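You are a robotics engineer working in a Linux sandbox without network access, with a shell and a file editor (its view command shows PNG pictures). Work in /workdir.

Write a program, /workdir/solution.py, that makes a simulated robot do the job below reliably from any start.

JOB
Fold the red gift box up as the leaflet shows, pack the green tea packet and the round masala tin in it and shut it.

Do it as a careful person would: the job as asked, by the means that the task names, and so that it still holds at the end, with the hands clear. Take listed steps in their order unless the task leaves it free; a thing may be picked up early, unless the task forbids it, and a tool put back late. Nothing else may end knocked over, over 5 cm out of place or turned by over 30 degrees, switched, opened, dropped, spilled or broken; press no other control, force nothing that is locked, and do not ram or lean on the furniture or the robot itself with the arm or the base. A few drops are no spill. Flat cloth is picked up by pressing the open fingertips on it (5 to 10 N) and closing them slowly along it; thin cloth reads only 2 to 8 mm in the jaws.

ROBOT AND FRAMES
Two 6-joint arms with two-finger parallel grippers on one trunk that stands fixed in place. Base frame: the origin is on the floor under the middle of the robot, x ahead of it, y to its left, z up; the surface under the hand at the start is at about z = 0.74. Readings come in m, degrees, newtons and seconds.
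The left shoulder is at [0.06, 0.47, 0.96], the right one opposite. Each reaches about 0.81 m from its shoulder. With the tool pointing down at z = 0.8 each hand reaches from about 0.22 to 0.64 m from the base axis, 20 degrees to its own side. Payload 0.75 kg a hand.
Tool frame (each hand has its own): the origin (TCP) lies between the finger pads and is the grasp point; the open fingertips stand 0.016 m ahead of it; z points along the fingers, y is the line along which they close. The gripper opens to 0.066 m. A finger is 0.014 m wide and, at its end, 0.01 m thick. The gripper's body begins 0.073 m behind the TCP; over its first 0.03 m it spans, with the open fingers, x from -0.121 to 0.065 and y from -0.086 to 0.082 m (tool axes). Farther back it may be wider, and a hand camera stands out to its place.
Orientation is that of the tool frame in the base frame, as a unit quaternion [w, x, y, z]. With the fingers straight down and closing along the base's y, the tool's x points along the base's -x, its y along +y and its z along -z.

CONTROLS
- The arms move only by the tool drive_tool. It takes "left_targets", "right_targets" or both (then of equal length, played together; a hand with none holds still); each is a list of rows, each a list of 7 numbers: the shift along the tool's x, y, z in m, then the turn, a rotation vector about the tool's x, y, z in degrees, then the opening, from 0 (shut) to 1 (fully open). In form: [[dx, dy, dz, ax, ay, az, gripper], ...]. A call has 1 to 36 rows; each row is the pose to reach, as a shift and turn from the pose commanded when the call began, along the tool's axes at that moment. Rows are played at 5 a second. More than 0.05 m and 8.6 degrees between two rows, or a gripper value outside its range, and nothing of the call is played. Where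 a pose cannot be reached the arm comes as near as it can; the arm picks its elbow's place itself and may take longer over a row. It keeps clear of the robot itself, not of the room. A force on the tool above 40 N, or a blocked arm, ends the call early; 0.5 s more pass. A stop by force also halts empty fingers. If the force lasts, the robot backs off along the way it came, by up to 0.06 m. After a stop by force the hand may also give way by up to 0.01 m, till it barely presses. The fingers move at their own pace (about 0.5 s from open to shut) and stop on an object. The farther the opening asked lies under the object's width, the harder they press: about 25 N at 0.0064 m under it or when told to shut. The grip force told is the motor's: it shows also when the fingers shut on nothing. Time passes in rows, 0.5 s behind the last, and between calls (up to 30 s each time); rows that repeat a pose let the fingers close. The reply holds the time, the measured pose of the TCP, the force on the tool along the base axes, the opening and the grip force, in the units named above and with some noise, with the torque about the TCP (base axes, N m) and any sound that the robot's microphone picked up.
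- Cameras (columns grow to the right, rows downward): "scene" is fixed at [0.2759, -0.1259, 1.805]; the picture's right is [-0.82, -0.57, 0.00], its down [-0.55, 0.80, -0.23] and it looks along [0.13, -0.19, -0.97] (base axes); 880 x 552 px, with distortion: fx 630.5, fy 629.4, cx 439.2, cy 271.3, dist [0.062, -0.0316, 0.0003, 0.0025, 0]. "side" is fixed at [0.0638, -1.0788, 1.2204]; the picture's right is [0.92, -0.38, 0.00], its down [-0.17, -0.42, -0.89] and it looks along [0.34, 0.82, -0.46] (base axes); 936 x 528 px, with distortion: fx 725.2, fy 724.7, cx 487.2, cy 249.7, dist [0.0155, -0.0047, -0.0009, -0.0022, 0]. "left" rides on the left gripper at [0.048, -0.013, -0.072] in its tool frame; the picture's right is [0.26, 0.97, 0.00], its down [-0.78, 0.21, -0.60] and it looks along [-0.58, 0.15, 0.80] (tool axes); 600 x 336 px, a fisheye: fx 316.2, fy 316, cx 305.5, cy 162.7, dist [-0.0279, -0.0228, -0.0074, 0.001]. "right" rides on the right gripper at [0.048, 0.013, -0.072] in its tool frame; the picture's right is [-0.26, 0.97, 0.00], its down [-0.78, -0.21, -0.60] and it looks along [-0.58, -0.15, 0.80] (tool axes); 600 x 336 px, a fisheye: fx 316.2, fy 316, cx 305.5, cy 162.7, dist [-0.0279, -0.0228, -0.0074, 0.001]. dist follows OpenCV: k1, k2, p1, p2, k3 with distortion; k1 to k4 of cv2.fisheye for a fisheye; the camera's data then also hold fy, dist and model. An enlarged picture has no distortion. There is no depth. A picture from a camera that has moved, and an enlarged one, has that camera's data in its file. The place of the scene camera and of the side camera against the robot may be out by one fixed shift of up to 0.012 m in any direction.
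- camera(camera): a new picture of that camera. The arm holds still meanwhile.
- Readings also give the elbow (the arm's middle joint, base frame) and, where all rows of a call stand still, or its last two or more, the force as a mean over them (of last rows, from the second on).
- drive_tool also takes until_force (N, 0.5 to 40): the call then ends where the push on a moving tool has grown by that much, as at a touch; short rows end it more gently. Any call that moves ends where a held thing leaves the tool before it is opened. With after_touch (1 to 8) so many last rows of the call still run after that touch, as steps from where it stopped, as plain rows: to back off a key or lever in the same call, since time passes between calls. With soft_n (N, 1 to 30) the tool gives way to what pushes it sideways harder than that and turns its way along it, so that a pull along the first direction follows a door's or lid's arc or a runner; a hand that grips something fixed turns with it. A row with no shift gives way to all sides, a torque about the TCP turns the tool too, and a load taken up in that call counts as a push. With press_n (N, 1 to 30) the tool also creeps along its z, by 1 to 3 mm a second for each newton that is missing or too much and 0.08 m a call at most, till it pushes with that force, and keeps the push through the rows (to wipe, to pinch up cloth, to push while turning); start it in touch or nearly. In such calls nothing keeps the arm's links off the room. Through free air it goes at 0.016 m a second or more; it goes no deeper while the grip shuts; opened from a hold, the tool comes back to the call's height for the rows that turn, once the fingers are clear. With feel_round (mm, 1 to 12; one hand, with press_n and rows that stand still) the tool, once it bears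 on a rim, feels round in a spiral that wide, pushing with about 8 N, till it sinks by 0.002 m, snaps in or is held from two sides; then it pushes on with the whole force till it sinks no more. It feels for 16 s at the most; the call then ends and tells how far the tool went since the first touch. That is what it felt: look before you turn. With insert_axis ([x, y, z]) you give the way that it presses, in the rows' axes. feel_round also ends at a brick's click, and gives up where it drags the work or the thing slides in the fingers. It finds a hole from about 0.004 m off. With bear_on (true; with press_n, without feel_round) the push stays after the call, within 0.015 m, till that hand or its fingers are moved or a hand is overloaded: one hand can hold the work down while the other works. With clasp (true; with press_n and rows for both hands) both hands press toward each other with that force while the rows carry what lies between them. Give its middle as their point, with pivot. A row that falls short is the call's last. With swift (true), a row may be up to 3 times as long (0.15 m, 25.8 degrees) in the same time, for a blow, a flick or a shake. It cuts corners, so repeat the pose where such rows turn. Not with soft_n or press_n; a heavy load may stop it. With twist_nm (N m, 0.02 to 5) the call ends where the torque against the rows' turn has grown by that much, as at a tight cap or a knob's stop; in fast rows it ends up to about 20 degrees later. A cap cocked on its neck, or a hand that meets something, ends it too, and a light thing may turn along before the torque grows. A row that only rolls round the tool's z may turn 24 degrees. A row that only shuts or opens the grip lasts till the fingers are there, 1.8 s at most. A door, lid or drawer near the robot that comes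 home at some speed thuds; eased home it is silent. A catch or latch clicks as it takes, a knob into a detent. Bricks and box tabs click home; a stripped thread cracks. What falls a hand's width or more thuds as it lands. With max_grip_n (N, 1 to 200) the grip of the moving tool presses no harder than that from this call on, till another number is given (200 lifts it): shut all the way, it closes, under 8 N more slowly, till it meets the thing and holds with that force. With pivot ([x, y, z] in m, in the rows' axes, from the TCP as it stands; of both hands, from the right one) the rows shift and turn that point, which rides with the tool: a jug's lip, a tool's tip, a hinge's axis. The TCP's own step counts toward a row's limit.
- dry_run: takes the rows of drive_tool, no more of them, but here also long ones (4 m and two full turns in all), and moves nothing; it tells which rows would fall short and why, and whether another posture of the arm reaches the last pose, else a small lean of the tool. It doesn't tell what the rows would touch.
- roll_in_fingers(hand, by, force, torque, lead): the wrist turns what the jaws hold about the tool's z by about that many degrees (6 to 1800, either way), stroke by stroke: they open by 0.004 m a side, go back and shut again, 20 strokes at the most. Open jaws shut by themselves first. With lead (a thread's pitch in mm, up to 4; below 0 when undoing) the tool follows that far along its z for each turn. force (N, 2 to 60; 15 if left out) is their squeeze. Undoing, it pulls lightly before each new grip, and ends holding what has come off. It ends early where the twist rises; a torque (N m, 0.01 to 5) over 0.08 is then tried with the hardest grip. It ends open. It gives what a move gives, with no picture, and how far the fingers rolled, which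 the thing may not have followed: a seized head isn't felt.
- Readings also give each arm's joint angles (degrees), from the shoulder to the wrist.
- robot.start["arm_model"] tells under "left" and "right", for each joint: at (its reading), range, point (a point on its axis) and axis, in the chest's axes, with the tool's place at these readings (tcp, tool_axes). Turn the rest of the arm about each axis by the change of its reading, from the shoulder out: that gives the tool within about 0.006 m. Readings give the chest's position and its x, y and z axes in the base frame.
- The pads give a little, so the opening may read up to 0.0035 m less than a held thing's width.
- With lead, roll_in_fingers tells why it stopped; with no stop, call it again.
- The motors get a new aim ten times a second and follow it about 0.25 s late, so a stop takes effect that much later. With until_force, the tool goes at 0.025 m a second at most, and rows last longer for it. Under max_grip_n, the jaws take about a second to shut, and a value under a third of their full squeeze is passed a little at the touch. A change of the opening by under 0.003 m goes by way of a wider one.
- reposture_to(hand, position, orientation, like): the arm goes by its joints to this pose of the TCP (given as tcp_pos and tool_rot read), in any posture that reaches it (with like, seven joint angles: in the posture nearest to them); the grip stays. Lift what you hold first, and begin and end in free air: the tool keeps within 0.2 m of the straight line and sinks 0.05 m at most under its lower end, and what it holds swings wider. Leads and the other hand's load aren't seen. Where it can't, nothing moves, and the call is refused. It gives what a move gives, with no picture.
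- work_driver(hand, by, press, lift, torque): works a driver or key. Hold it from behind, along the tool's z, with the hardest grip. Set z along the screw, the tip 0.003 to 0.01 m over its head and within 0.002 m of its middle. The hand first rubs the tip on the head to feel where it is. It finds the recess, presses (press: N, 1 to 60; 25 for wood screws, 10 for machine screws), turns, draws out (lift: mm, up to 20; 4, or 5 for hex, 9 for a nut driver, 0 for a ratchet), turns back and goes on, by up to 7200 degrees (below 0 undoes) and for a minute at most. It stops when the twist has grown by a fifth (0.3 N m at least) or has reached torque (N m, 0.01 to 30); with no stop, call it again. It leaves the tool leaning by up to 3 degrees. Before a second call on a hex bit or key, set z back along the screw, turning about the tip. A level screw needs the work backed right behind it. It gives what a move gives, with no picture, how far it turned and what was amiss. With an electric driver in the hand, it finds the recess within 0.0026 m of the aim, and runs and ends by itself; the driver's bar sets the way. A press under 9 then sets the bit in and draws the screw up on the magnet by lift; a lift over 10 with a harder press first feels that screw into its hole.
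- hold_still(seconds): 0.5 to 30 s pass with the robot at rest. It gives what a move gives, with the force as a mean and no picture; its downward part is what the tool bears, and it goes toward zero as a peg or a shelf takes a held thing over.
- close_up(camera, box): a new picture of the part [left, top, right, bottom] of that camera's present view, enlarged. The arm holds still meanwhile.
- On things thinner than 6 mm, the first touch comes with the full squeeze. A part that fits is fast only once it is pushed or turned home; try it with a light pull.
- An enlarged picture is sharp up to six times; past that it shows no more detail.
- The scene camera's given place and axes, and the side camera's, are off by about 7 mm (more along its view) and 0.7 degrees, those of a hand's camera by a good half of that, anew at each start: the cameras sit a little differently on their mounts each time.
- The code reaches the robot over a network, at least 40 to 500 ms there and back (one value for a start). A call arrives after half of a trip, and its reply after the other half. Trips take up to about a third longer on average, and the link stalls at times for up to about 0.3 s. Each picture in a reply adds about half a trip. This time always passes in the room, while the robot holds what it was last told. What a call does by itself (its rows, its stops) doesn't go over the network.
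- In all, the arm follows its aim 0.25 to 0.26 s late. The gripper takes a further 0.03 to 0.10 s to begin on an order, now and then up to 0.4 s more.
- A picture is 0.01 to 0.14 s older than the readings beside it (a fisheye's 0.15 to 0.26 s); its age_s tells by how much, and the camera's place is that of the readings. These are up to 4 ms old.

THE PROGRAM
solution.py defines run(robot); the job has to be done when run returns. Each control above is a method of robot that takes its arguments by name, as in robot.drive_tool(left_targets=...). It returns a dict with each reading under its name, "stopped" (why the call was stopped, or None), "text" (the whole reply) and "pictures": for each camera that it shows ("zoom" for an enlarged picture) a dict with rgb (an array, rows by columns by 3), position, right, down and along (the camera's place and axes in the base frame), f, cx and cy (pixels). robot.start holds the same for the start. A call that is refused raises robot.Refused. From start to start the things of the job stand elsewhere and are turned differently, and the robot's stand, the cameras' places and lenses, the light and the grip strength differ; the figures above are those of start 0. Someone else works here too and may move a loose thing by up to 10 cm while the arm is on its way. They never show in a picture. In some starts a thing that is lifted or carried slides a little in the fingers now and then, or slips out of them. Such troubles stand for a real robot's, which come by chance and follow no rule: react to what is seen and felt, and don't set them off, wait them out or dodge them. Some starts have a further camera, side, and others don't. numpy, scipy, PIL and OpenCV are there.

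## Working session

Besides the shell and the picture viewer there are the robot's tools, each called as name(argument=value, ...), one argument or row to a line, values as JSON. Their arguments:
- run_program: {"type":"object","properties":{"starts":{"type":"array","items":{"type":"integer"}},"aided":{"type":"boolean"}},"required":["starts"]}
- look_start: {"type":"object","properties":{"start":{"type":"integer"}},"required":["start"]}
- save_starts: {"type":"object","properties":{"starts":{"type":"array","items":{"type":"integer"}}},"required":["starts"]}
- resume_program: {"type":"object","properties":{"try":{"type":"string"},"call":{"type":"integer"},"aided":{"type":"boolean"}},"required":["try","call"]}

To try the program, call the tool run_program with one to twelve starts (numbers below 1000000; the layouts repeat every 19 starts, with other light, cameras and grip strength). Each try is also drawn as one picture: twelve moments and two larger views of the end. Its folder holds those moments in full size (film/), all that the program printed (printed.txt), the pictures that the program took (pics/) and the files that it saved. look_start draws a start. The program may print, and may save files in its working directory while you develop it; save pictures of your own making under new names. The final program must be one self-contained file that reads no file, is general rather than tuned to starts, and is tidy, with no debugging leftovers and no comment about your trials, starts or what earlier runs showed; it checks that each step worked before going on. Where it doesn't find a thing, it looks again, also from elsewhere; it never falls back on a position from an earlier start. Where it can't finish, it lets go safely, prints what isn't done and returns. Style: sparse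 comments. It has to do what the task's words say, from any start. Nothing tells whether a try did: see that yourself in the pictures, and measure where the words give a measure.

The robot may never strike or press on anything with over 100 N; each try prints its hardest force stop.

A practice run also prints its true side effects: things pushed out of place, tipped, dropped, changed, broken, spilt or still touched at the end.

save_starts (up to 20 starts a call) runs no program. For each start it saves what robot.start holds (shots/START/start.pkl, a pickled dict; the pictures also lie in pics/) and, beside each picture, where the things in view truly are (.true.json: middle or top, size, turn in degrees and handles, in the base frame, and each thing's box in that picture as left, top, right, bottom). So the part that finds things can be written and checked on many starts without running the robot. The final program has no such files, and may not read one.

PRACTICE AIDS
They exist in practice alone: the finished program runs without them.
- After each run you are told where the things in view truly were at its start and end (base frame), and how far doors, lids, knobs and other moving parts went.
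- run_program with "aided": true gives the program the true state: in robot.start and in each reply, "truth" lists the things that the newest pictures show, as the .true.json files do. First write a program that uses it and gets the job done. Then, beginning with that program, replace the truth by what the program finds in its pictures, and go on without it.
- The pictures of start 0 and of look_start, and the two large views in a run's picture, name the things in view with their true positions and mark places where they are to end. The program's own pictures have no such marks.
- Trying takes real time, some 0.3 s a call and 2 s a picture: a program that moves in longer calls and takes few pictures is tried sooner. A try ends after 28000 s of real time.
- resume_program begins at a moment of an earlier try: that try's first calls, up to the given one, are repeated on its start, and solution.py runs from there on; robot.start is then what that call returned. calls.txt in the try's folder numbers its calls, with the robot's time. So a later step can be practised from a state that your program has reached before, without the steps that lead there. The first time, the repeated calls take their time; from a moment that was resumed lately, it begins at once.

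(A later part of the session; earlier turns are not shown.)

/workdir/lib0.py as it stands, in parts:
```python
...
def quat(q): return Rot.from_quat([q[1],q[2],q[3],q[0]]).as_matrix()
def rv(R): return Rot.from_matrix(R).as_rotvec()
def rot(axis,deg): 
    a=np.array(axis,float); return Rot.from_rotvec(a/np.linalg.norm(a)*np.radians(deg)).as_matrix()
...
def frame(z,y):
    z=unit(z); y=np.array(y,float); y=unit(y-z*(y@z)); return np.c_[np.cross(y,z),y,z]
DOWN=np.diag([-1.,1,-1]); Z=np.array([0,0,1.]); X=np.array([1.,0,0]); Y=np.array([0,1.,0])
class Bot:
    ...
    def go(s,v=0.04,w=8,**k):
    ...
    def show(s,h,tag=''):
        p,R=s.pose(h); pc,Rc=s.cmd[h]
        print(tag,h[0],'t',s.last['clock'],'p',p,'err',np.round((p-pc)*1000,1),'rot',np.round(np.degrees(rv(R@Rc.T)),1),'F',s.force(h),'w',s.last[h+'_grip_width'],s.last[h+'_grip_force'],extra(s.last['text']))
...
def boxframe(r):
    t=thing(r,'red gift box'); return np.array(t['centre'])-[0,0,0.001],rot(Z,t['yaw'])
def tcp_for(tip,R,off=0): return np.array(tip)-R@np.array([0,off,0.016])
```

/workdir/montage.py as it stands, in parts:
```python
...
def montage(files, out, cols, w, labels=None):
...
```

View /workdir/v/a.png

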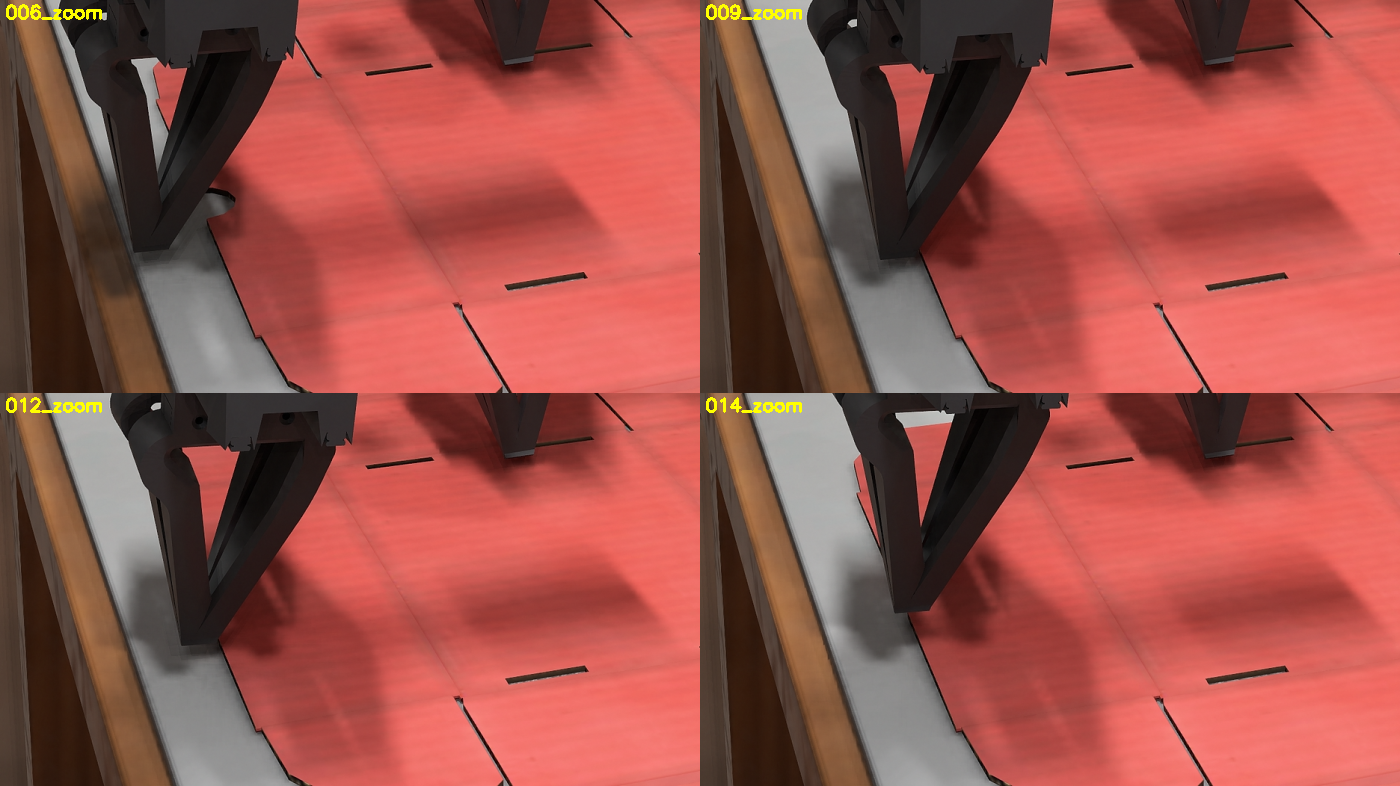

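```bash
cd /workdir; cat > rect.py <<'E'
import cv2,json,numpy as np
c=json.load(open('runs/002_start4/pics/006_zoom.json')); im=cv2.imread('runs/002_start4/pics/006_zoom.png')
y=np.radians(-139); R=np.array([[np.cos(y),-np.sin(y),0],[np.sin(y),np.cos(y),0],[0,0,1]])
S=3.5
xs,ys=np.meshgrid(np.arange(-220,220,1/S),np.arange(290,-130,-1/S))
P=np.stack([xs,ys,xs*0],-1)/1000@R.T+[0.424,-0.071,0.748]-np.array(c['position'])
z=P@c['along']; u=c['cx']+c['f']*(P@c['right'])/z; v=c['cy']+c['f']*(P@c['down'])/z
o=cv2.remap(im,u.astype('f'),v.astype('f'),cv2.INTER_CUBIC)
m=(o[...,2].astype(int)-o[...,1]>45).astype(np.uint8)
cn=max(cv2.findContours(m,cv2.RETR_EXTERNAL,cv2.CHAIN_APPROX_NONE)[0],key=len)
a=cv2.approxPolyDP(cn,2.2,True)[:,0].astype(float)
p=np.c_[a[:,0]/S-220,290-a[:,1]/S]
print(np.round(p,1).tolist())
cv2.imwrite('v/a.png',cv2.resize(o,None,fx=.6,fy=.6,interpolation=cv2.INTER_AREA))
E
python3 rect.py
```

```text
[[-202.0, 30.9], [-202.0, 24.0], [-203.4, 20.3], [-202.6, 19.1], [-202.3, 11.4], [-202.6, 2.3], [-203.4, 1.4], [-202.3, -1.7], [-202.6, -36.6], [-203.7, -39.7], [-202.9, -42.6], [-202.9, -52.3], [-204.0, -58.6], [-202.9, -61.4], [-202.3, -70.9], [-142.0, -74.9], [-140.0, -77.7], [-128.9, -78.3], [-128.6, -79.1], [-131.4, -82.0], [-132.6, -85.1], [-132.6, -116.9], [-130.0, -119.7], [-112.6, -129.7], [-3.1, -129.7], [-0.9, -127.4], [4.6, -125.7], [10.0, -127.1], [12.9, -129.7], [125.4, -129.7], [141.4, -120.9], [142.9, -119.1], [143.1, -86.6], [142.0, -83.7], [139.4, -81.1], [140.0, -80.3], [151.1, -79.7], [153.7, -76.6], [203.1, -74.6], [209.1, -76.6], [207.7, -79.7], [206.3, -80.0], [205.4, -82.3], [204.0, -82.9], [206.0, -84.9], [211.7, -79.7], [216.0, -81.4], [219.7, -79.4], [219.7, -60.6], [216.3, -64.6], [216.0, -61.7], [214.6, -60.6], [214.6, -43.7], [215.4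, -42.3], [214.3, -39.7], [214.3, -5.7], [215.7, -1.4], [214.9, -0.3], [214.9, 16.6], [215.7, 17.4], [214.6, 20.0], [214.0, 29.4], [171.1, 32.6], [154.6, 32.9], [151.4, 36.3], [140.6, 36.6], [140.0, 37.7], [143.7, 42.3], [143.4, 76.3], [119.1, 90.9], [93.1, 92.9], [89.7, 95.1], [86.9, 95.7], [87.7, 96.9], [93.7, 98.0], [102.0, 101.7], [110.0, 107.7], [124.6, 124.6], [135.4, 142.0], [136.3, 146.9], [136.3, 181.4], [134.3, 183.7], [86.6, 201.4], [86.0, 204.9], [81.4, 207.4], [81.7, 237.7], [80.3, 244.3], [75.1, 252.6], [67.4, 257.4], [58.9, 259.1], [-46.3, 259.4], [-53.1, 258.0], [-60.0, 253.7], [-65.7, 245.1], [-67.4, 237.7], [-67.7, 207.7], [-71.7, 206.0], [-72.3, 202.9], [-73.7, 201.1], [-120.0, 185.1], [-122.6, 182.3], [-122.9, 146.0], [-122.0, 143.1], [-114.6, 130.3], [-106.9, 119.4], [-96.6, 108.3], [-88.6, 102.3], [-80.3, 98.6], [-74.9, 98.0], [-73.7, 96.6], [-77.7, 95.7], [-80.6, 93.7], [-105.1, 92.3], [-130.3, 78.6], [-131.1, 77.1], [-131.4, 44.0], [-128.3, 40.0], [-128.6, 38.3], [-138.9, 38.0], [-142.6, 34.6], [-200.6, 32.3]]
```

View /workdir/v/a.png

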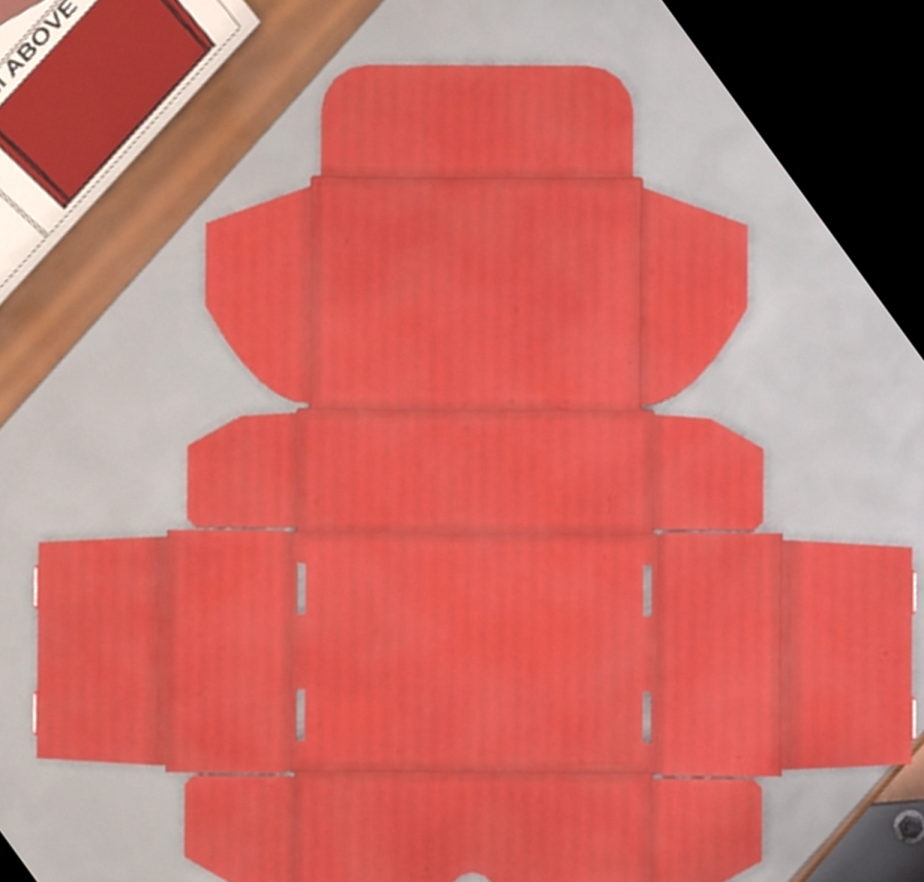

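```bash
cd /workdir; cat > e4.py <<'E'
import pickle
def run(robot):
    b=Bot(robot); c,B=boxframe(robot.start)
    W=lambda x,y,z: c+B@np.array([x,y,z])/1000
    D=[]
    def snap(h,tag):
        r=robot.camera(camera=h); D.append(dict(h=h,tag=tag,pic=r['pictures'][h],rd={k:v for k,v in b.last.items() if k not in('pictures','truth')},cmd=b.cmd[h],truth=r['truth']))
        b.show(h,tag)
    b.go(left=[([0.33,0.3,1.0],DOWN,1)])
    for h,sg in (('right',1),('left',-1)):
        for x,y,z,yaw,tx,ty in [(100,-60,110,0,0,0),(-50,-60,110,0,0,0),(0,60,110,0,0,0),(0,-60,110,0,30,0),(0,-60,110,0,-30,0),(0,-90,110,0,0,-30),(0,-20,110,0,0,30),
                          (100,0,110,90,0,0),(-60,0,110,-90,0,0),(130,0,110,90,35,0),(100,-60,110,0,0,0)]:
            R=rot(X,sg*tx)@rot(Y,ty)@rot(Z,sg*yaw)@DOWN
            b.go(**{h:[(tcp_for(W(sg*x,y,z),R),R,1),(None,None,None)]}); snap(h,str((x,y,z,yaw,tx,ty)))
        for tx,ty,g in ((0,0,0),(30,0,0),(0,-30,0)):
            R=rot(X,sg*tx)@rot(Y,ty)@DOWN
            b.go(**{h:[(tcp_for(W(sg*100,-60,40),R),R,g)]})
            b.go(**{h:[(tcp_for(W(sg*100,-60,-10),R),R,g)]},v=0.005,until_force=10); snap(h,'touch'+str((tx,ty)))
            b.go(**{h:[(b.cmd[h][0]+0.04*Z,None,None)]})
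        b.go(**{h:[(b.cmd[h][0]+0.1*Z,DOWN,1),([0.33,-sg*0.4,1.0],DOWN,1)]})
    pickle.dump(D,open('cal.pkl','wb'))
E
cat lib0.py e4.py > solution.py
```

```text
(no output)
```

run_program(
  starts=[16,2],
  aided=true,
)

```text
start 16: the program ran to its end; ended at 109 s after 75 calls; force stops 0; side effects: none; picture: runs/006_start16/film.png
truly, at the start (base frame, m): red gift box middle [0.384, -0.132, 0.747], turned -90.0 degrees; green tea packet middle [0.448, 0.246, 0.754], turned 20.0 degrees; red gift box inside top [0.388, -0.132, 0.748], turned -90.0 degrees; round masala tin middle [0.346, 0.259, 0.754], turned 31.0 degrees; red gift box front wall middle [0.299, -0.132, 0.747], turned to 0.0 degrees (shut 90.0, open 0.0); red gift box right front ear middle [0.301, -0.24, 0.747], turned to -0.0 degrees (shut 90.0, open 0.0); red gift box left front ear middle [0.301, -0.024, 0.747], turned to -0.0 degrees (shut 90.0, open 0.0); red gift box left inner wall middle [0.384, 0.045, 0.747], turned to -0.0 degrees (shut 90.0, open 0.0); red gift box right outer wall middle [0.384, -0.247, 0.747], turned to 0.0 degrees (shut 90.0, open 0.0); red gift box left outer wall middle [0.384, -0.017, 0.747], turned to 0.0 degrees (shut 90.0, open 0.0); grey work board middle [0.457, -0.132, 0.743], turned -90.0 degrees; red gift box back wall middle [0.469, -0.132, 0.747], turned to -0.0 degrees (shut 90.0, open 0.0); red gift box left wall top middle [0.384, 0.014, 0.747], turned to -0.0 degrees (shut 90.0, open 0.0); red gift box right wall top middle [0.384, -0.278, 0.747], turned to -0.0 degrees (shut 90.0, open 0.0); red gift box right back ear middle [0.467, -0.24, 0.747], turned to 0.0 degrees (shut 90.0, open 0.0); red gift box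 left back ear middle [0.467, -0.024, 0.747], turned to 0.0 degrees (shut 90.0, open 0.0)
truly, at the end (base frame, m): red gift box middle [0.385, -0.131, 0.747], turned -90.0 degrees; green tea packet middle [0.448, 0.246, 0.754], turned 20.0 degrees; red gift box inside top [0.389, -0.131, 0.748], turned -90.0 degrees; round masala tin middle [0.346, 0.259, 0.754], turned 31.0 degrees; red gift box right inner wall middle [0.385, -0.308, 0.747], turned to -0.0 degrees (shut 90.0, open 0.0); red gift box right wall top middle [0.385, -0.277, 0.747], turned to 0.1 degrees (shut 90.0, open 0.0); red gift box right front ear middle [0.302, -0.239, 0.747], turned to -0.0 degrees (shut 90.0, open 0.0); red gift box right outer wall middle [0.385, -0.246, 0.747], turned to 0.0 degrees (shut 90.0, open 0.0); red gift box right back ear middle [0.469, -0.239, 0.747], turned to 0.0 degrees (shut 90.0, open 0.0); red gift box front wall middle [0.301, -0.131, 0.747], turned to 0.0 degrees (shut 90.0, open 0.0); red gift box right lid wing middle [0.556, -0.23, 0.747], turned to 0.0 degrees (shut 90.0, open 0.0); grey work board middle [0.457, -0.132, 0.743], turned -90.0 degrees; red gift box back wall middle [0.47, -0.131, 0.747], turned to -0.0 degrees (shut 90.0, open 0.0); red gift box left front ear middle [0.302, -0.023, 0.747], turned to 0.0 degrees (shut 90.0, open 0.0); red gift box lid middle [0.554, -0.131, 0.747], turned to 0.0 degrees (shut 90.0, open 0.0)
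truly, parts that move: red gift box front wall turns from 90 (shut) to 0 (open) degrees: 0 at the start, 0 to 0.1 on the way, 0 at the end; red gift box right front ear turns from 90 (shut) to 0 (open) degrees: -0 at the start, -0 to -0 on the way, -0 at the end; red gift box left front ear turns from 90 (shut) to 0 (open) degrees: -0 at the start, -0 to -0 on the way, 0 at the end; red gift box left inner wall turns from 90 (shut) to 0 (open) degrees: -0 at the start, -0 to -0 on the way, -0 at the end; red gift box right outer wall turns from 90 (shut) to 0 (open) degrees: 0 at the start, 0 to 0 on the way, 0 at the end; red gift box left outer wall turns from 90 (shut) to 0 (open) degrees: 0 at the start, 0 to 0 on the way, 0 at the end; red gift box back wall turns from 90 (shut) to 0 (open) degrees: -0 at the start, -0 to -0 on the way, -0 at the end; red gift box left wall top turns from 90 (shut) to 0 (open) degrees: -0 at the start, -0 to -0 on the way, -0 at the end
0 degrees)
(0, 60, 110, 0, 0, 0) l t 62.3 p [ 0.3568 -0.0444  0.8711] err [-87.2  87.6  -0.9] rot [ 0.6 -0.3  0.6] F [-3.7  6.6  0. ] w 0.0658 0.0 left hand out of reach, approached as far as the arm can: row 2 (row 2: the arm is stretched; short by 0.033 m and 0.0 degrees)
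(0, -60, 110, 0, 30, 0) l t 64.7 p [ 0.2361 -0.0366  0.858 ] err [-87.9  87.4 -11.9] rot [ 1.3 -0.3  0.1] F [ 3.9 -8.  -3.2] w 0.0658 0.0 
(0, -60, 110, 0, -30, 0) l t 67.2 p [ 0.2371 -0.0476  0.8641] err [-86.9  92.4  -5.8] rot [-14.6  -0.5   0.5] F [-2.   7.3  1.1] w 0.0658 0.0 left hand out of reach, approached as far as the arm can: row 7 (row 7: the arm is stretched; short by 0.004 m and 8.0 degrees)
(0, -90, 110, 0, 0, -30) l t 69.6 p [ 0.1992 -0.0402  0.8534] err [-86.8  91.8 -16.5] rot [-14.   -0.4   0. ] F [ 0.8 -8.8 -1.7] w 0.0658 0.0 
(0, -20, 110, 0, 0, 30) l t 72.3 p [ 0.2825 -0.0408  0.8634] err [-89.5  91.2  -6.5] rot [-14.7  -0.6   0.2] F [-8.7  9.8  1.1] w 0.0658 0.2 
(100, 0, 110, 90, 0, 0) l t 75.9 p [0.2937 0.0557 0.833 ] err [-90.3  87.7 -39. ] rot [-14.4   0.1   0.4] F [ 3.9 -6.4 -2.3] w 0.0658 0.1 
(-60, 0, 110, -90, 0, 0) l t 82.3 p [ 0.2974 -0.0951  0.8812] err [-86.6  96.9   9.2] rot [-14.8  -0.3  -0.1] F [-5.3 10.9 -0.6] w 0.0658 0.1 
(130, 0, 110, 90, 35, 0) l t 87.2 p [0.29   0.0173 0.8424] err [-94.   10.1 -26.7] rot [-12.6  28.7  63.8] F [ 2.7 -5.9 -4.3] w 0.0658 0.2 left hand out of reach, approached as far as the arm can: row 1 (row 1: the arm can't take that pose from this posture; short by 0.007 m and 6.0 degrees)
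(100, -60, 110, 0, 0, 0) l t 90.9 p [ 0.3067 -0.0434  0.8777] err [-17.3 -11.4   5.7] rot [-13.1  28.8  63.1] F [-5.7  8.6  0.5] w 0.0658 0.0 
touch(0, 0) l t 95.0 p [ 0.2786 -0.0918  0.7747] err [-45.4 -59.8  22.7] rot [-13.2  28.7  63.6] F [-4.3  9.7  2.4] w 0.0 26.3 
touch(30, 0) l t 99.7 p [ 0.2774 -0.0803  0.7908] err [-46.6 -56.3  40.9] rot [-13.3  28.5  63.9] F [-1.7  6.6  3. ] w 0.0 25.4 left hand out of reach, approached as far as the arm can: row 7 (row 7: the arm would meet the robot's body; short by 0.004 m and 0.0 degrees)
touch(0, -30) l t 103.7 p [ 0.2913 -0.0755  0.8443] err [-24.7 -43.5  94.4] rot [-14.4  29.   63.8] F [-4.3  9.1  3.7] w 0.0 26.2 left hand out of reach, approached as far as the arm can: row 1 (row 1: joint 2 at its end (1 is at the shoulder); short by 0.004 m and 0.0 degrees)
  STOP stopped in row 16 (left hand): the arm was blocked (upper arm on something outside); the commanded pose is now the measured one

start 2: the program ran to its end; ended at 103 s after 75 calls; force stops 0; side effects: none; picture: runs/006_start2/film.png
truly, at the start (base frame, m): red gift box middle [0.325, -0.111, 0.747], turned -90.0 degrees; green tea packet middle [0.382, 0.158, 0.754], turned 99.0 degrees; red gift box inside top [0.329, -0.111, 0.748], turned -90.0 degrees; round masala tin middle [0.373, 0.263, 0.754], turned -116.0 degrees; red gift box back wall middle [0.411, -0.111, 0.747], turned to -0.0 degrees (shut 90.0, open 0.0); grey work board middle [0.398, -0.111, 0.743], turned -90.0 degrees; red gift box front wall middle [0.241, -0.112, 0.747], turned to 0.0 degrees (shut 90.0, open 0.0); red gift box right outer wall middle [0.326, -0.226, 0.747], turned to 0.0 degrees (shut 90.0, open 0.0); red gift box right back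 ear middle [0.409, -0.219, 0.747], turned to 0.0 degrees (shut 90.0, open 0.0); red gift box left outer wall middle [0.325, 0.004, 0.747], turned to 0.0 degrees (shut 90.0, open 0.0); red gift box right front ear middle [0.243, -0.22, 0.747], turned to -0.0 degrees (shut 90.0, open 0.0); red gift box right wall top middle [0.326, -0.257, 0.747], turned to -0.0 degrees (shut 90.0, open 0.0); red gift box left back ear middle [0.408, -0.003, 0.747], turned to 0.0 degrees (shut 90.0, open 0.0); red gift box left front ear middle [0.242, -0.003, 0.747], turned to -0.0 degrees (shut 90.0, open 0.0); red gift box left wall top middle [0.325, 0.035, 0.747], turned to -0.0 degrees (shut 90.0, open 0.0); red gift box lid middle [0.494, -0.11, 0.747], turned to -0.0 degrees (shut 90.0, open 0.0)
truly, at the end (base frame, m): red gift box middle [0.323, -0.113, 0.747], turned -89.0 degrees; green tea packet middle [0.382, 0.158, 0.754], turned 99.0 degrees; red gift box inside top [0.327, -0.113, 0.748], turned -89.0 degrees; round masala tin middle [0.373, 0.263, 0.754], turned -116.0 degrees; red gift box right front ear middle [0.24, -0.222, 0.747], turned to 0.0 degrees (shut 90.0, open 0.0); red gift box right outer wall middle [0.324, -0.228, 0.747], turned to 0.0 degrees (shut 90.0, open 0.0); red gift box right wall top middle [0.324, -0.26, 0.747], turned to 0.2 degrees (shut 90.0, open 0.0); red gift box front wall middle [0.238, -0.114, 0.747], turned to 0.0 degrees (shut 90.0, open 0.0); red gift box right inner wall middle [0.325, -0.29, 0.747], turned to -0.0 degrees (shut 90.0, open 0.0); red gift box right back ear middle [0.407, -0.221, 0.747], turned to 0.0 degrees (shut 90.0, open 0.0); grey work board middle [0.398, -0.111, 0.743], turned -90.0 degrees; red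 gift box back wall middle [0.408, -0.112, 0.747], turned to -0.0 degrees (shut 90.0, open 0.0); red gift box left front ear middle [0.238, -0.006, 0.747], turned to 0.0 degrees (shut 90.0, open 0.0); red gift box left outer wall middle [0.322, 0.002, 0.747], turned to 0.0 degrees (shut 90.0, open 0.0); red gift box right lid wing middle [0.494, -0.211, 0.747], turned to 0.1 degrees (shut 90.0, open 0.0); red gift box left wall top middle [0.322, 0.033, 0.747], turned to -0.0 degrees (shut 90.0, open 0.0)
truly, parts that move: red gift box back wall turns from 90 (shut) to 0 (open) degrees: -0 at the start, -0 to -0 on the way, -0 at the end; red gift box front wall turns from 90 (shut) to 0 (open) degrees: 0 at the start, 0 to 0.1 on the way, 0 at the end; red gift box right outer wall turns from 90 (shut) to 0 (open) degrees: 0 at the start, 0 to 0 on the way, 0 at the end; red gift box right back ear turns from 90 (shut) to 0 (open) degrees: 0 at the start, 0 to 0 on the way, 0 at the end; red gift box left outer wall turns from 90 (shut) to 0 (open) degrees: 0 at the start, 0 to 0 on the way, 0 at the end; red gift box right front ear turns from 90 (shut) to 0 (open) degrees: -0 at the start, -0 to 0.1 on the way, 0 at the end; red gift box right wall top turns from 90 (shut) to 0 (open) degrees: -0 at the start, -0 to 0.2 on the way, 0.2 at the end; red gift box left back ear turns from 90 (shut) to 0 (open) degrees: 0 at the start, 0 to 0 on the way, 0 at the end
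t 58.1 p [ 0.3548 -0.0462  0.8705] err [-30.2  64.8  -1.5] rot [0.3 0.  0.6] F [-3.   5.7 -0.1] w 0.0657 0.0 left hand out of reach, approached as far as the arm can: row 4 (row 4: joint 2 at its end (1 is at the shoulder); short by 0.033 m and 0.0 degrees)
(0, -60, 110, 0, 30, 0) l t 60.1 p [ 0.2344 -0.0371  0.8591] err [-30.6  65.9 -10.8] rot [1.  0.5 0.6] F [ 3.4 -7.7 -1.9] w 0.0657 0.1 
(0, -60, 110, 0, -30, 0) l t 62.4 p [ 0.2356 -0.0488  0.8677] err [-29.4  70.2  -2.2] rot [-14.9  -0.5   0.6] F [-1.4  5.6  0.9] w 0.0657 0.1 left hand out of reach, approached as far as the arm can: row 7 (row 7: joint 2 at its end (1 is at the shoulder); short by 0.003 m and 8.0 degrees)
(0, -90, 110, 0, 0, -30) l t 64.8 p [ 0.1969 -0.0392  0.8568] err [-30.1  71.8 -13.1] rot [-13.9  -0.3   0.3] F [ 1.2 -7.8 -1.6] w 0.0657 0.1 
(0, -20, 110, 0, 0, 30) l t 67.3 p [ 0.2804 -0.0401  0.8657] err [-32.6  70.9  -4.2] rot [-14.4  -0.1   0.5] F [-6.5  8.8  1.6] w 0.0657 0.1 
(100, 0, 110, 90, 0, 0) l t 70.7 p [0.2905 0.0556 0.8358] err [-34.5  66.6 -36.2] rot [-14.4   0.4   0.4] F [ 3.3 -6.7 -2.5] w 0.0657 0.1 
(-60, 0, 110, -90, 0, 0) l t 76.9 p [ 0.2945 -0.0952  0.8827] err [-30.5  75.8  10.7] rot [-14.7  -0.1   0. ] F [-4.5 12.6 -0.7] w 0.0657 0.1 
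(130, 0, 110, 90, 35, 0) l t 81.8 p [0.2902 0.0194 0.8448] err [-34.8  -8.8 -24.3] rot [-12.3  28.1  62.2] F [ 3.3 -5.4 -3.9] w 0.0657 0.1 left hand out of reach, approached as far as the arm can: row 1 (row 1: the arm can't take that pose from this posture; short by 0.007 m and 6.0 degrees)
(100, -60, 110, 0, 0, 0) l t 85.4 p [ 0.3024 -0.0419  0.8792] err [ 37.4 -30.9   7.2] rot [-13.2  28.   61.4] F [-5.1  8.4  0.7] w 0.0657 0.1 
touch(0, 0) l t 89.2 p [ 0.2756 -0.0901  0.7761] err [ 10.6 -79.1  24.1] rot [-13.   27.9  61.8] F [-4.5  8.9  1.8] w 0.0 20.9 
touch(30, 0) l t 93.6 p [ 0.272  -0.0766  0.7943] err [  7.  -73.6  44.4] rot [-12.9  28.   62.1] F [-2.6  6.9  2.2] w 0.0 21.4 left hand out of reach, approached as far as the arm can: row 7 (row 7: the arm would meet the robot's body; short by 0.008 m and 0.0 degrees)
touch(0, -30) l t 98.4 p [ 0.2835 -0.081   0.8219] err [ 26.5 -70.   72. ] rot [-13.8  28.3  61.5] F [-3.7  9.2  3.1] w 0.0 21.0 left hand out of reach, approached as far as the arm can: row 7 (row 7: joint 2 at its end (1 is at the shoulder); short by 0.006 m and 0.0 degrees)
  STOP stopped in row 15 (left hand): the arm was blocked (upper arm on something outside); the commanded pose is now the measured one
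```

```bash
cd /workdir; ls runs/006_start16 runs/006_start2; cat > kin.py <<'E'
import numpy as np
from scipy.spatial.transform import Rotation as Rot
JOINTS=[0,1,3,4,5,6]
def spin(a,t):
    x,y,z=a; K=np.array([[0,-z,y],[z,0,-x],[-y,x,0]]); return np.eye(3)+np.sin(t)*K+(1-np.cos(t))*K@K
class Chain:
    def __init__(s,start,h):
        m=start['arm_model'][h]; C=np.array(start['chest axes']).T; o=np.array(start['chest position'])
        s.q0=np.radians(np.array(m['at'])[JOINTS]); s.lim=np.radians(np.array(m['range'])[JOINTS])
        s.pt=np.array(m['point'])[JOINTS]@C.T+o; a=np.array(m['axis'])[JOINTS]@C.T; s.ax=a/np.linalg.norm(a,axis=1)[:,None]
        s.p0=C@np.array(m['tcp'])+o; s.R0=Rot.from_matrix(C@np.array(m['tool_axes']).T).as_matrix()
    def fk(s,q):
        R=np.eye(3); t=np.zeros(3); P=[]; A=[]
        for i in range(6):
            P.append(R@s.pt[i]+t); A.append(R@s.ax[i])
            S=spin(s.ax[i],q[i]-s.q0[i]); t=t+R@(s.pt[i]-S@s.pt[i]); R=R@S
        return R@s.p0+t,R@s.R0,np.array(P),np.array(A)
E
cat > vis.py <<'E'
import numpy as np, cv2
from scipy.spatial.transform import Rotation as Rot
from scipy.ndimage import map_coordinates
HALF=[(0,-103.5),(5,-105),(8.7,-108.5),(10,-113.5),(83.3,-113.5),(83.3,-112),(111,-110.5),(135.2,-96),(135.2,-62),(132,-58),(100,-58),None,(100,-56),(143.9,-56),(143.9,-53.5),(205.3,-50.5),(205.3,-42),None,(205.3,-20),(205.3,20),None,(205.3,42),
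 (205.3,50.5),(143.9,53.5),(143.9,56),(100,56),None,(100,58),(132,58),(135.2,62),(135.2,96),(111,110.5),(86,112),None,(86,117),(95,121.5),(102,127),(116.7,143.5),(127.5,162),(127.5,200.5),(79,219),None,(73.5,226),(73.5,255),(72,263),(67.5,270),(60,274.3),(52,275.5),(0,275.5)]
def outline(step=3,half=None):
    half=half or HALF; P=[];N=[]
    for a,b in zip(half,half[1:]):
        if a is None or b is None: continue
        a=np.array(a,float); b=np.array(b,float); L=np.linalg.norm(b-a)
        if L<4 or (56<=abs(a[1])<=58 and a[1]==b[1] and max(a[0],b[0])>99 and min(a[0],b[0])<=100): continue
        n=max(1,int(L/step))
        for t in (np.arange(n)+.5)/n: P.append(a+(b-a)*t); N.append([(b-a)[1]/L,-(b-a)[0]/L])
    P=np.array(P);N=np.array(N); P=np.r_[P,P*[-1,1]]; N=np.r_[N,N*[-1,1]]
    return np.c_[P,np.zeros(len(P))]/1000,np.c_[N,np.zeros(len(P))]
def cam_pose(c): return np.array(c['position'],float),Rot.from_matrix(np.c_[c['right'],c['down'],c['along']]).as_matrix()
def project(c,Q):
    x,y,z=Q[...,0],Q[...,1],Q[...,2]; m=c.get('model'); d=c.get('dist')
    if m=='fisheye':
        r=np.hypot(x,y)+1e-12; t=np.minimum(np.arctan2(r,z),1.25); t2=t*t
        k=t*(1+t2*(d[0]+t2*(d[1]+t2*(d[2]+t2*d[3]))))/r*np.where(t<1.25,1,9); a,b=x*k,y*k
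    else:
        z=np.maximum(z,1e-3); a,b=x/z,y/z
        if d is not None:
            r=np.minimum(a*a+b*b,1.2); k=1+r*(d[0]+r*(d[1]+r*d[4])); a,b=a*k+2*d[2]*a*b+d[3]*(r+2*a*a),b*k+d[2]*(r+2*b*b)+2*d[3]*a*b
    return np.stack([c['cx']+c['f']*a,c['cy']+c.get('fy',c['f'])*b],-1)
def redness(rgb):
    f=cv2.GaussianBlur(rgb.astype(np.float32),(0,0),0.7)
    return (f[...,0]-f[...,1])/(f[...,0]+15),f
def fit_flat(c,P,N,pose=None,ranges=(45,30,20,12,7,4,3,3),dbg=None):
    """P,N: outline in base frame. returns camera pose"""
    p,R=pose or cam_pose(c); red,f=redness(c['rgb']); H,W=red.shape
    val=f.max(-1); rg=f[...,0]-f[...,1]
    isred=((red>0.36)&(np.abs(f[...,1]-f[...,2])<0.14*f[...,0])&(val>45)).astype(np.float32)
    grey=((red<0.2)&(val>0.3*np.percentile(val,90))).astype(np.float32)
    for rng in ranges:
        def uv(d): return project(c,(P-p-d[:3])@(Rot.from_rotvec(d[3:]).as_matrix()@R))
        u=uv(np.zeros(6)); n=project(c,(P+N*0.001-p)@R)-u; t=project(c,(P+np.cross([0,0,1],N)*0.001-p)@R)-u
        m=np.c_[t[:,1],-t[:,0]]; m/=np.linalg.norm(m,axis=1)[:,None]+1e-9; sc=(m*n).sum(1); m*=np.sign(sc)[:,None]; sc=np.abs(sc)
        s=np.arange(-rng,rng+.1,.5); G=u[:,None]+m[:,None]*s[None,:,None]
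        S=lambda im,o: map_coordinates(im,[G[...,1]+m[:,1:]*o,G[...,0]+m[:,:1]*o],order=1,cval=0)
        out=(2+3*sc)[:,None]
        sc_=(S(rg,-.8)-S(rg,.8))*S(isred,-2.5)*S(isred,-4)*S(grey,out)*S(grey,out+2)
        sc_=sc_*np.exp(-.5*(s/(rng*.8))**2)
        k=sc_.argmax(1); ok=(sc_.max(1)>6)&(k>0)&(k<len(s)-1); e=s[k]
        J=np.stack([((uv(np.eye(6)[i]*1e-4)-u)*m).sum(1)/1e-4 for i in range(6)],1)
        d=np.zeros(6); pr=np.diag([1/0.02**2]*3+[1/0.15**2]*3)
        for it in range(8):
            r=e-J@d; w=ok/(1+(r/max(rng*.25,.6))**2)**2*(4/max(rng,4))**2
            A=J.T@(J*w[:,None])+pr; d=np.linalg.solve(A,J.T@(w*e))
        p=p+d[:3]; R=Rot.from_rotvec(d[3:]).as_matrix()@R
    r=e-J@d; good=ok&(np.abs(r)<1.5)
    if dbg is not None:
        im=cv2.resize(c['rgb'][...,::-1],None,fx=2,fy=2)
        for q,g in zip(project(c,(P-p)@R),good):
            if abs(q).max()<2000: cv2.circle(im,tuple((q*2+.5).astype(int)),1,(0,255,0) if g else (255,0,0),-1)
        dbg.append(im)
    return p,R,dict(n=good.sum(),rms=np.sqrt(np.mean(r[good]**2)) if good.any() else 9,cov=np.linalg.inv(A),res=np.where(good,r/sc,np.nan))
E
cat > an1.py <<'E'
import pickle,sys
from lib0 import *; from vis import *; from montage import montage
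dbg=[]; out={}
for run in sys.argv[1:]:
    D=pickle.load(open(run+'/cal.pkl','rb')); out[run]=[]
    for d in D:
        try: c,B=boxframe(d)
        except: continue
        P,N=outline(); P=P@B.T+c+[0,0,.002]; N=N@B.T
        p,R,i=fit_flat(d['pic'],P,N,dbg=dbg); p0,R0=cam_pose(d['pic'])
        h=d['h']; tp=np.array(d['rd'][h+'_tcp_pos']); TR=quat(d['rd'][h+'_tool_rot'])
        dR=R@R0.T; tip=tp+TR@[0,0,.016]; tt=p+dR@(tip-p0)
        print(h[0],d['tag'].ljust(28),i['n'],'%.2f'%i['rms'],'dtip',np.round((tt-tip)*1000,1),'drot',np.round(np.degrees(rv(dR)),1),'tool',np.round(np.degrees(TR.T@rv(dR)),1),'tipz %.1f'%((tt[2]-.748)*1000))
        d.update(fit=(p,R,i)); d['pic'].pop('rgb'); out[run].append(d)
montage(dbg[:28:3],'v/a.png',3,620)
pickle.dump(out,open('fits.pkl','wb'))
E
python3 an1.py runs/006_start16 runs/006_start2
```

```text
runs/006_start16:
cal.pkl
calls.txt
film
film.png
pics
printed.txt
solution.py

runs/006_start2:
cal.pkl
calls.txt
film
film.png
pics
printed.txt
solution.py
r (100, -60, 110, 0, 0, 0)     195 0.34 dtip [0.3 6.6 4.6] drot [1.6 0.1 1.6] tool [-1.6  0.1 -1.6] tipz 112.4
r (-50, -60, 110, 0, 0, 0)     257 0.27 dtip [-0.8  7.5  5.3] drot [1.5 0.5 1.7] tool [-1.5  0.5 -1.7] tipz 113.9
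r (0, 60, 110, 0, 0, 0)        159 0.23 dtip [-0.7  5.7  4.6] drot [1.7 0.1 1.9] tool [-1.7  0.1 -1.9] tipz 111.9
r (0, -60, 110, 0, 30, 0)      222 0.26 dtip [2.6 3.7 7.9] drot [ 1.3 -1.2  1.2] tool [-1.3 -0.4 -1.6] tipz 112.3
r (0, -60, 110, 0, -30, 0)     185 0.25 dtip [-2.   7.1  0.5] drot [1.7 1.7 1.6] tool [-1.7  0.7 -2.3] tipz 109.7
r (0, -90, 110, 0, 0, -30)     231 0.45 dtip [-3.7  8.3  5. ] drot [0.1 1.2 1.3] tool [-0.8  1.2 -1.1] tipz 110.3
r (0, -20, 110, 0, 0, 30)      167 0.31 dtip [1.7 6.4 2.9] drot [2.7 0.3 1.3] tool [-1.6  0.3 -2.5] tipz 112.1
r (100, 0, 110, 90, 0, 0)      254 0.26 dtip [-6.1  3.9  3.4] drot [ 1.5 -0.2  1.7] tool [ 0.2 -1.5 -1.7] tipz 107.2
r (-60, 0, 110, -90, 0, 0)     176 0.24 dtip [1.  0.8 4.9] drot [1.6 0.1 1.9] tool [ 0.   1.6 -1.9] tipz 114.3
r (130, 0, 110, 90, 35, 0)     244 0.27 dtip [-3.3 -0.9  4.6] drot [ 1.  -1.9  0.4] tool [ 1.3 -1.  -1.5] tipz 113.9
r (100, -60, 110, 0, 0, 0)     191 0.32 dtip [0.3 6.7 4.2] drot [1.7 0.1 1.6] tool [-1.7  0.1 -1.6] tipz 112.8
r touch(0, 0)                  112 0.23 dtip [0.5 7.6 4.2] drot [ 1.2 -0.   1.4] tool [-1.2 -0.  -1.4] tipz 3.7
r touch(30, 0)                 134 0.14 dtip [3.3 1.5 5.2] drot [ 0.5 -1.5  0.9] tool [-0.5 -0.8 -1.5] tipz 8.9
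r touch(0, -30)                126 0.22 dtip [-3.4  6.3  3.4] drot [-0.1  0.6  1.3] tool [-0.6  0.6 -1.2] tipz 7.4
l (100, -60, 110, 0, 0, 0)     155 0.23 dtip [3.9 0.2 8.4] drot [ 2.2 -1.5 -2.3] tool [-2.2 -1.5  2.3] tipz 114.8
l (-50, -60, 110, 0, 0, 0)     157 0.26 dtip [1.3 5.  1. ] drot [ 3.4 -1.  -2. ] tool [-3.4 -1.   2. ] tipz 106.3
l (0, 60, 110, 0, 0, 0)        148 0.25 dtip [1.8 2.1 7.1] drot [ 2.2 -1.6 -1.9] tool [-2.2 -1.6  1.9] tipz 114.2
l (0, -60, 110, 0, 30, 0)      266 0.40 dtip [0.7 4.8 6.3] drot [ 1.9 -1.9 -3. ] tool [-1.9 -0.3  3.6] tipz 102.2
l (0, -60, 110, 0, -30, 0)     254 0.41 dtip [ 3.9 -1.9  4.1] drot [ 3.7 -0.8 -1.6] tool [-3.6 -1.3  1.3] tipz 104.8
l (0, -90, 110, 0, 0, -30)     276 0.28 dtip [-0.5 -0.8 10.2] drot [ 2.8 -2.8 -1.8] tool [-1.2 -2.3  3.5] tipz 102.3
l (0, -20, 110, 0, 0, 30)      70 0.27 dtip [6.8 3.3 4.8] drot [ 1.1 -2.7 -2.6] tool [-2.5 -2.   2.3] tipz 106.7
l (100, 0, 110, 90, 0, 0)      327 0.28 dtip [-2.4  5.9  6.8] drot [ 1.7 -1.  -3.3] tool [-0.1  1.7  3.4] tipz 76.3
l (-60, 0, 110, -90, 0, 0)     110 0.29 dtip [5.8 7.  3.9] drot [ 3.2 -2.2 -2.5] tool [ 1.5 -3.2  3. ] tipz 121.6
l (130, 0, 110, 90, 35, 0)     272 0.34 dtip [-4.7  4.3  5.1] drot [ 2.4 -1.8 -3.1] tool [-1.   0.8  4.1] tipz 87.5
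l (100, -60, 110, 0, 0, 0)     105 0.22 dtip [7.4 7.3 3.3] drot [ 1.9 -1.7 -3. ] tool [-0.9 -2.6  2.8] tipz 119.1
l touch(0, 0)                  10 0.00 dtip [ 5.4  5.6 -7.7] drot [ 1.  -1.7 -3.5] tool [-0.7 -1.9  3.5] tipz 5.2
l touch(30, 0)                 176 0.47 dtip [1.7 8.1 5.7] drot [ 2.6 -1.7 -2.6] tool [-0.8 -1.7  3.6] tipz 36.0
l touch(0, -30)                115 0.19 dtip [7.1 6.4 6.3] drot [ 2.1 -1.8 -2.1] tool [ 0.7 -2.8  2. ] tipz 86.6
r (100, -60, 110, 0, 0, 0)     175 0.26 dtip [-1.  -2.7  2. ] drot [-0.9  2.9 -2.7] tool [0.9 2.9 2.7] tipz 109.4
r (-50, -60, 110, 0, 0, 0)     257 0.23 dtip [ 1.3 -4.3  2.4] drot [-1.4  2.7 -2.3] tool [1.4 2.8 2.3] tipz 111.5
r (0, 60, 110, 0, 0, 0)        177 0.31 dtip [-1.5 -4.3  2.7] drot [-0.4  2.9 -2.1] tool [0.4 2.9 2.1] tipz 111.4
r (0, -60, 110, 0, 30, 0)      234 0.31 dtip [1.3 0.7 4. ] drot [ 0.2  3.5 -1.4] tool [-0.2  2.3  3. ] tipz 108.6
r (0, -60, 110, 0, -30, 0)     165 0.26 dtip [ 0.6 -4.1  3.4] drot [-1.4  2.3 -2.7] tool [1.4 3.3 1.2] tipz 113.2
r (0, -90, 110, 0, 0, -30)     245 0.32 dtip [ 7.6 -7.2  0.3] drot [-1.8  1.2 -4.3] tool [3.7 1.2 2.8] tipz 104.7
r (0, -20, 110, 0, 0, 30)      165 0.21 dtip [ 1.7 -1.5  8.5] drot [-0.3  3.1 -1.3] tool [-0.4  3.1  1.3] tipz 117.8
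r (100, 0, 110, 90, 0, 0)      258 0.25 dtip [-3.3 -5.9  1.3] drot [-0.2  2.4 -2.6] tool [-2.5  0.2  2.6] tipz 107.6
r (-60, 0, 110, -90, 0, 0)     149 0.18 dtip [ 4.3 -6.   2.1] drot [-0.6  2.8 -2.1] tool [ 2.8 -0.6  2.1] tipz 113.0
r (130, 0, 110, 90, 35, 0)     254 0.24 dtip [0.8 1.6 5.1] drot [ 2.5  2.4 -1.5] tool [-1.1 -2.5  2.6] tipz 114.7
r (100, -60, 110, 0, 0, 0)     173 0.26 dtip [-1.  -2.9  1.8] drot [-0.8  2.8 -2.7] tool [0.8 2.8 2.7] tipz 111.1
r touch(0, 0)                  90 0.28 dtip [-0.1 -3.3  2. ] drot [-1.1  2.6 -2.9] tool [1.2 2.6 2.9] tipz 1.7
r touch(30, 0)                 136 0.21 dtip [6.7 7.9 7.9] drot [ 2.4  2.  -2.4] tool [-2.4  0.4  3.1] tipz 7.1
r touch(0, -30)                142 0.28 dtip [3.8 7.1 2.5] drot [ 2.3  1.9 -1.9] tool [-1.8  1.1  2.9] tipz 8.8
l (100, -60, 110, 0, 0, 0)     158 0.23 dtip [6.  5.9 7.6] drot [1.4 4.3 3.8] tool [-1.4  4.3 -3.8] tipz 117.9
l (-50, -60, 110, 0, 0, 0)     152 0.27 dtip [6.9 8.7 8.8] drot [1.  4.3 2.2] tool [-1.   4.3 -2.2] tipz 116.0
l (0, 60, 110, 0, 0, 0)        190 0.30 dtip [3.6 7.5 7.7] drot [0.6 4.1 2. ] tool [-0.7  4.1 -2. ] tipz 114.2
l (0, -60, 110, 0, 30, 0)      170 0.34 dtip [10.2  7.   6.7] drot [1.  5.1 3.5] tool [-1.   2.7 -5.5] tipz 103.8
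l (0, -60, 110, 0, -30, 0)     162 0.21 dtip [6.4 5.1 8.2] drot [1.5 3.8 3.4] tool [-1.6  4.6 -2.3] tipz 112.4
l (0, -90, 110, 0, 0, -30)     209 0.36 dtip [12.5 11.   4.3] drot [1.3 3.8 7.1] tool [-5.   1.9 -6.1] tipz 99.7
l (0, -20, 110, 0, 0, 30)      138 0.29 dtip [ 8.1  3.5 16.1] drot [0.7 4.3 2.5] tool [ 1.1  3.6 -3.4] tipz 120.3
l (100, 0, 110, 90, 0, 0)      218 0.38 dtip [-1.6  6.6  7.6] drot [-0.2  4.5  5.3] tool [ 3.  -0.2 -6.3] tipz 79.9
l (-60, 0, 110, -90, 0, 0)     128 0.27 dtip [ 8.6 12.7  6.5] drot [0.8 5.3 3.4] tool [-4.3 -0.8 -4.7] tipz 125.7
l (130, 0, 110, 90, 35, 0)     187 0.31 dtip [6.8 4.  8.1] drot [-1.   5.7  4.7] tool [-0.4  1.9 -7.2] tipz 92.8
l (100, -60, 110, 0, 0, 0)     122 0.22 dtip [10.2  7.4 11.2] drot [0.1 5.7 2.8] tool [-3.1  2.7 -4.8] tipz 128.5
l touch(0, 0)                  33 0.26 dtip [3.8 4.9 7.1] drot [0.6 1.7 3.3] tool [ 0.1  0.4 -3.7] tipz 21.3
l touch(30, 0)                 140 0.45 dtip [17.  13.5  1.9] drot [1.4 5.8 5.1] tool [-2.6 -2.1 -7.1] tipz 35.6
l touch(0, -30)                113 0.13 dtip [ 9.2 10.5  8.4] drot [1.3 4.8 3.3] tool [-4.9  1.2 -3.2] tipz 66.4
```

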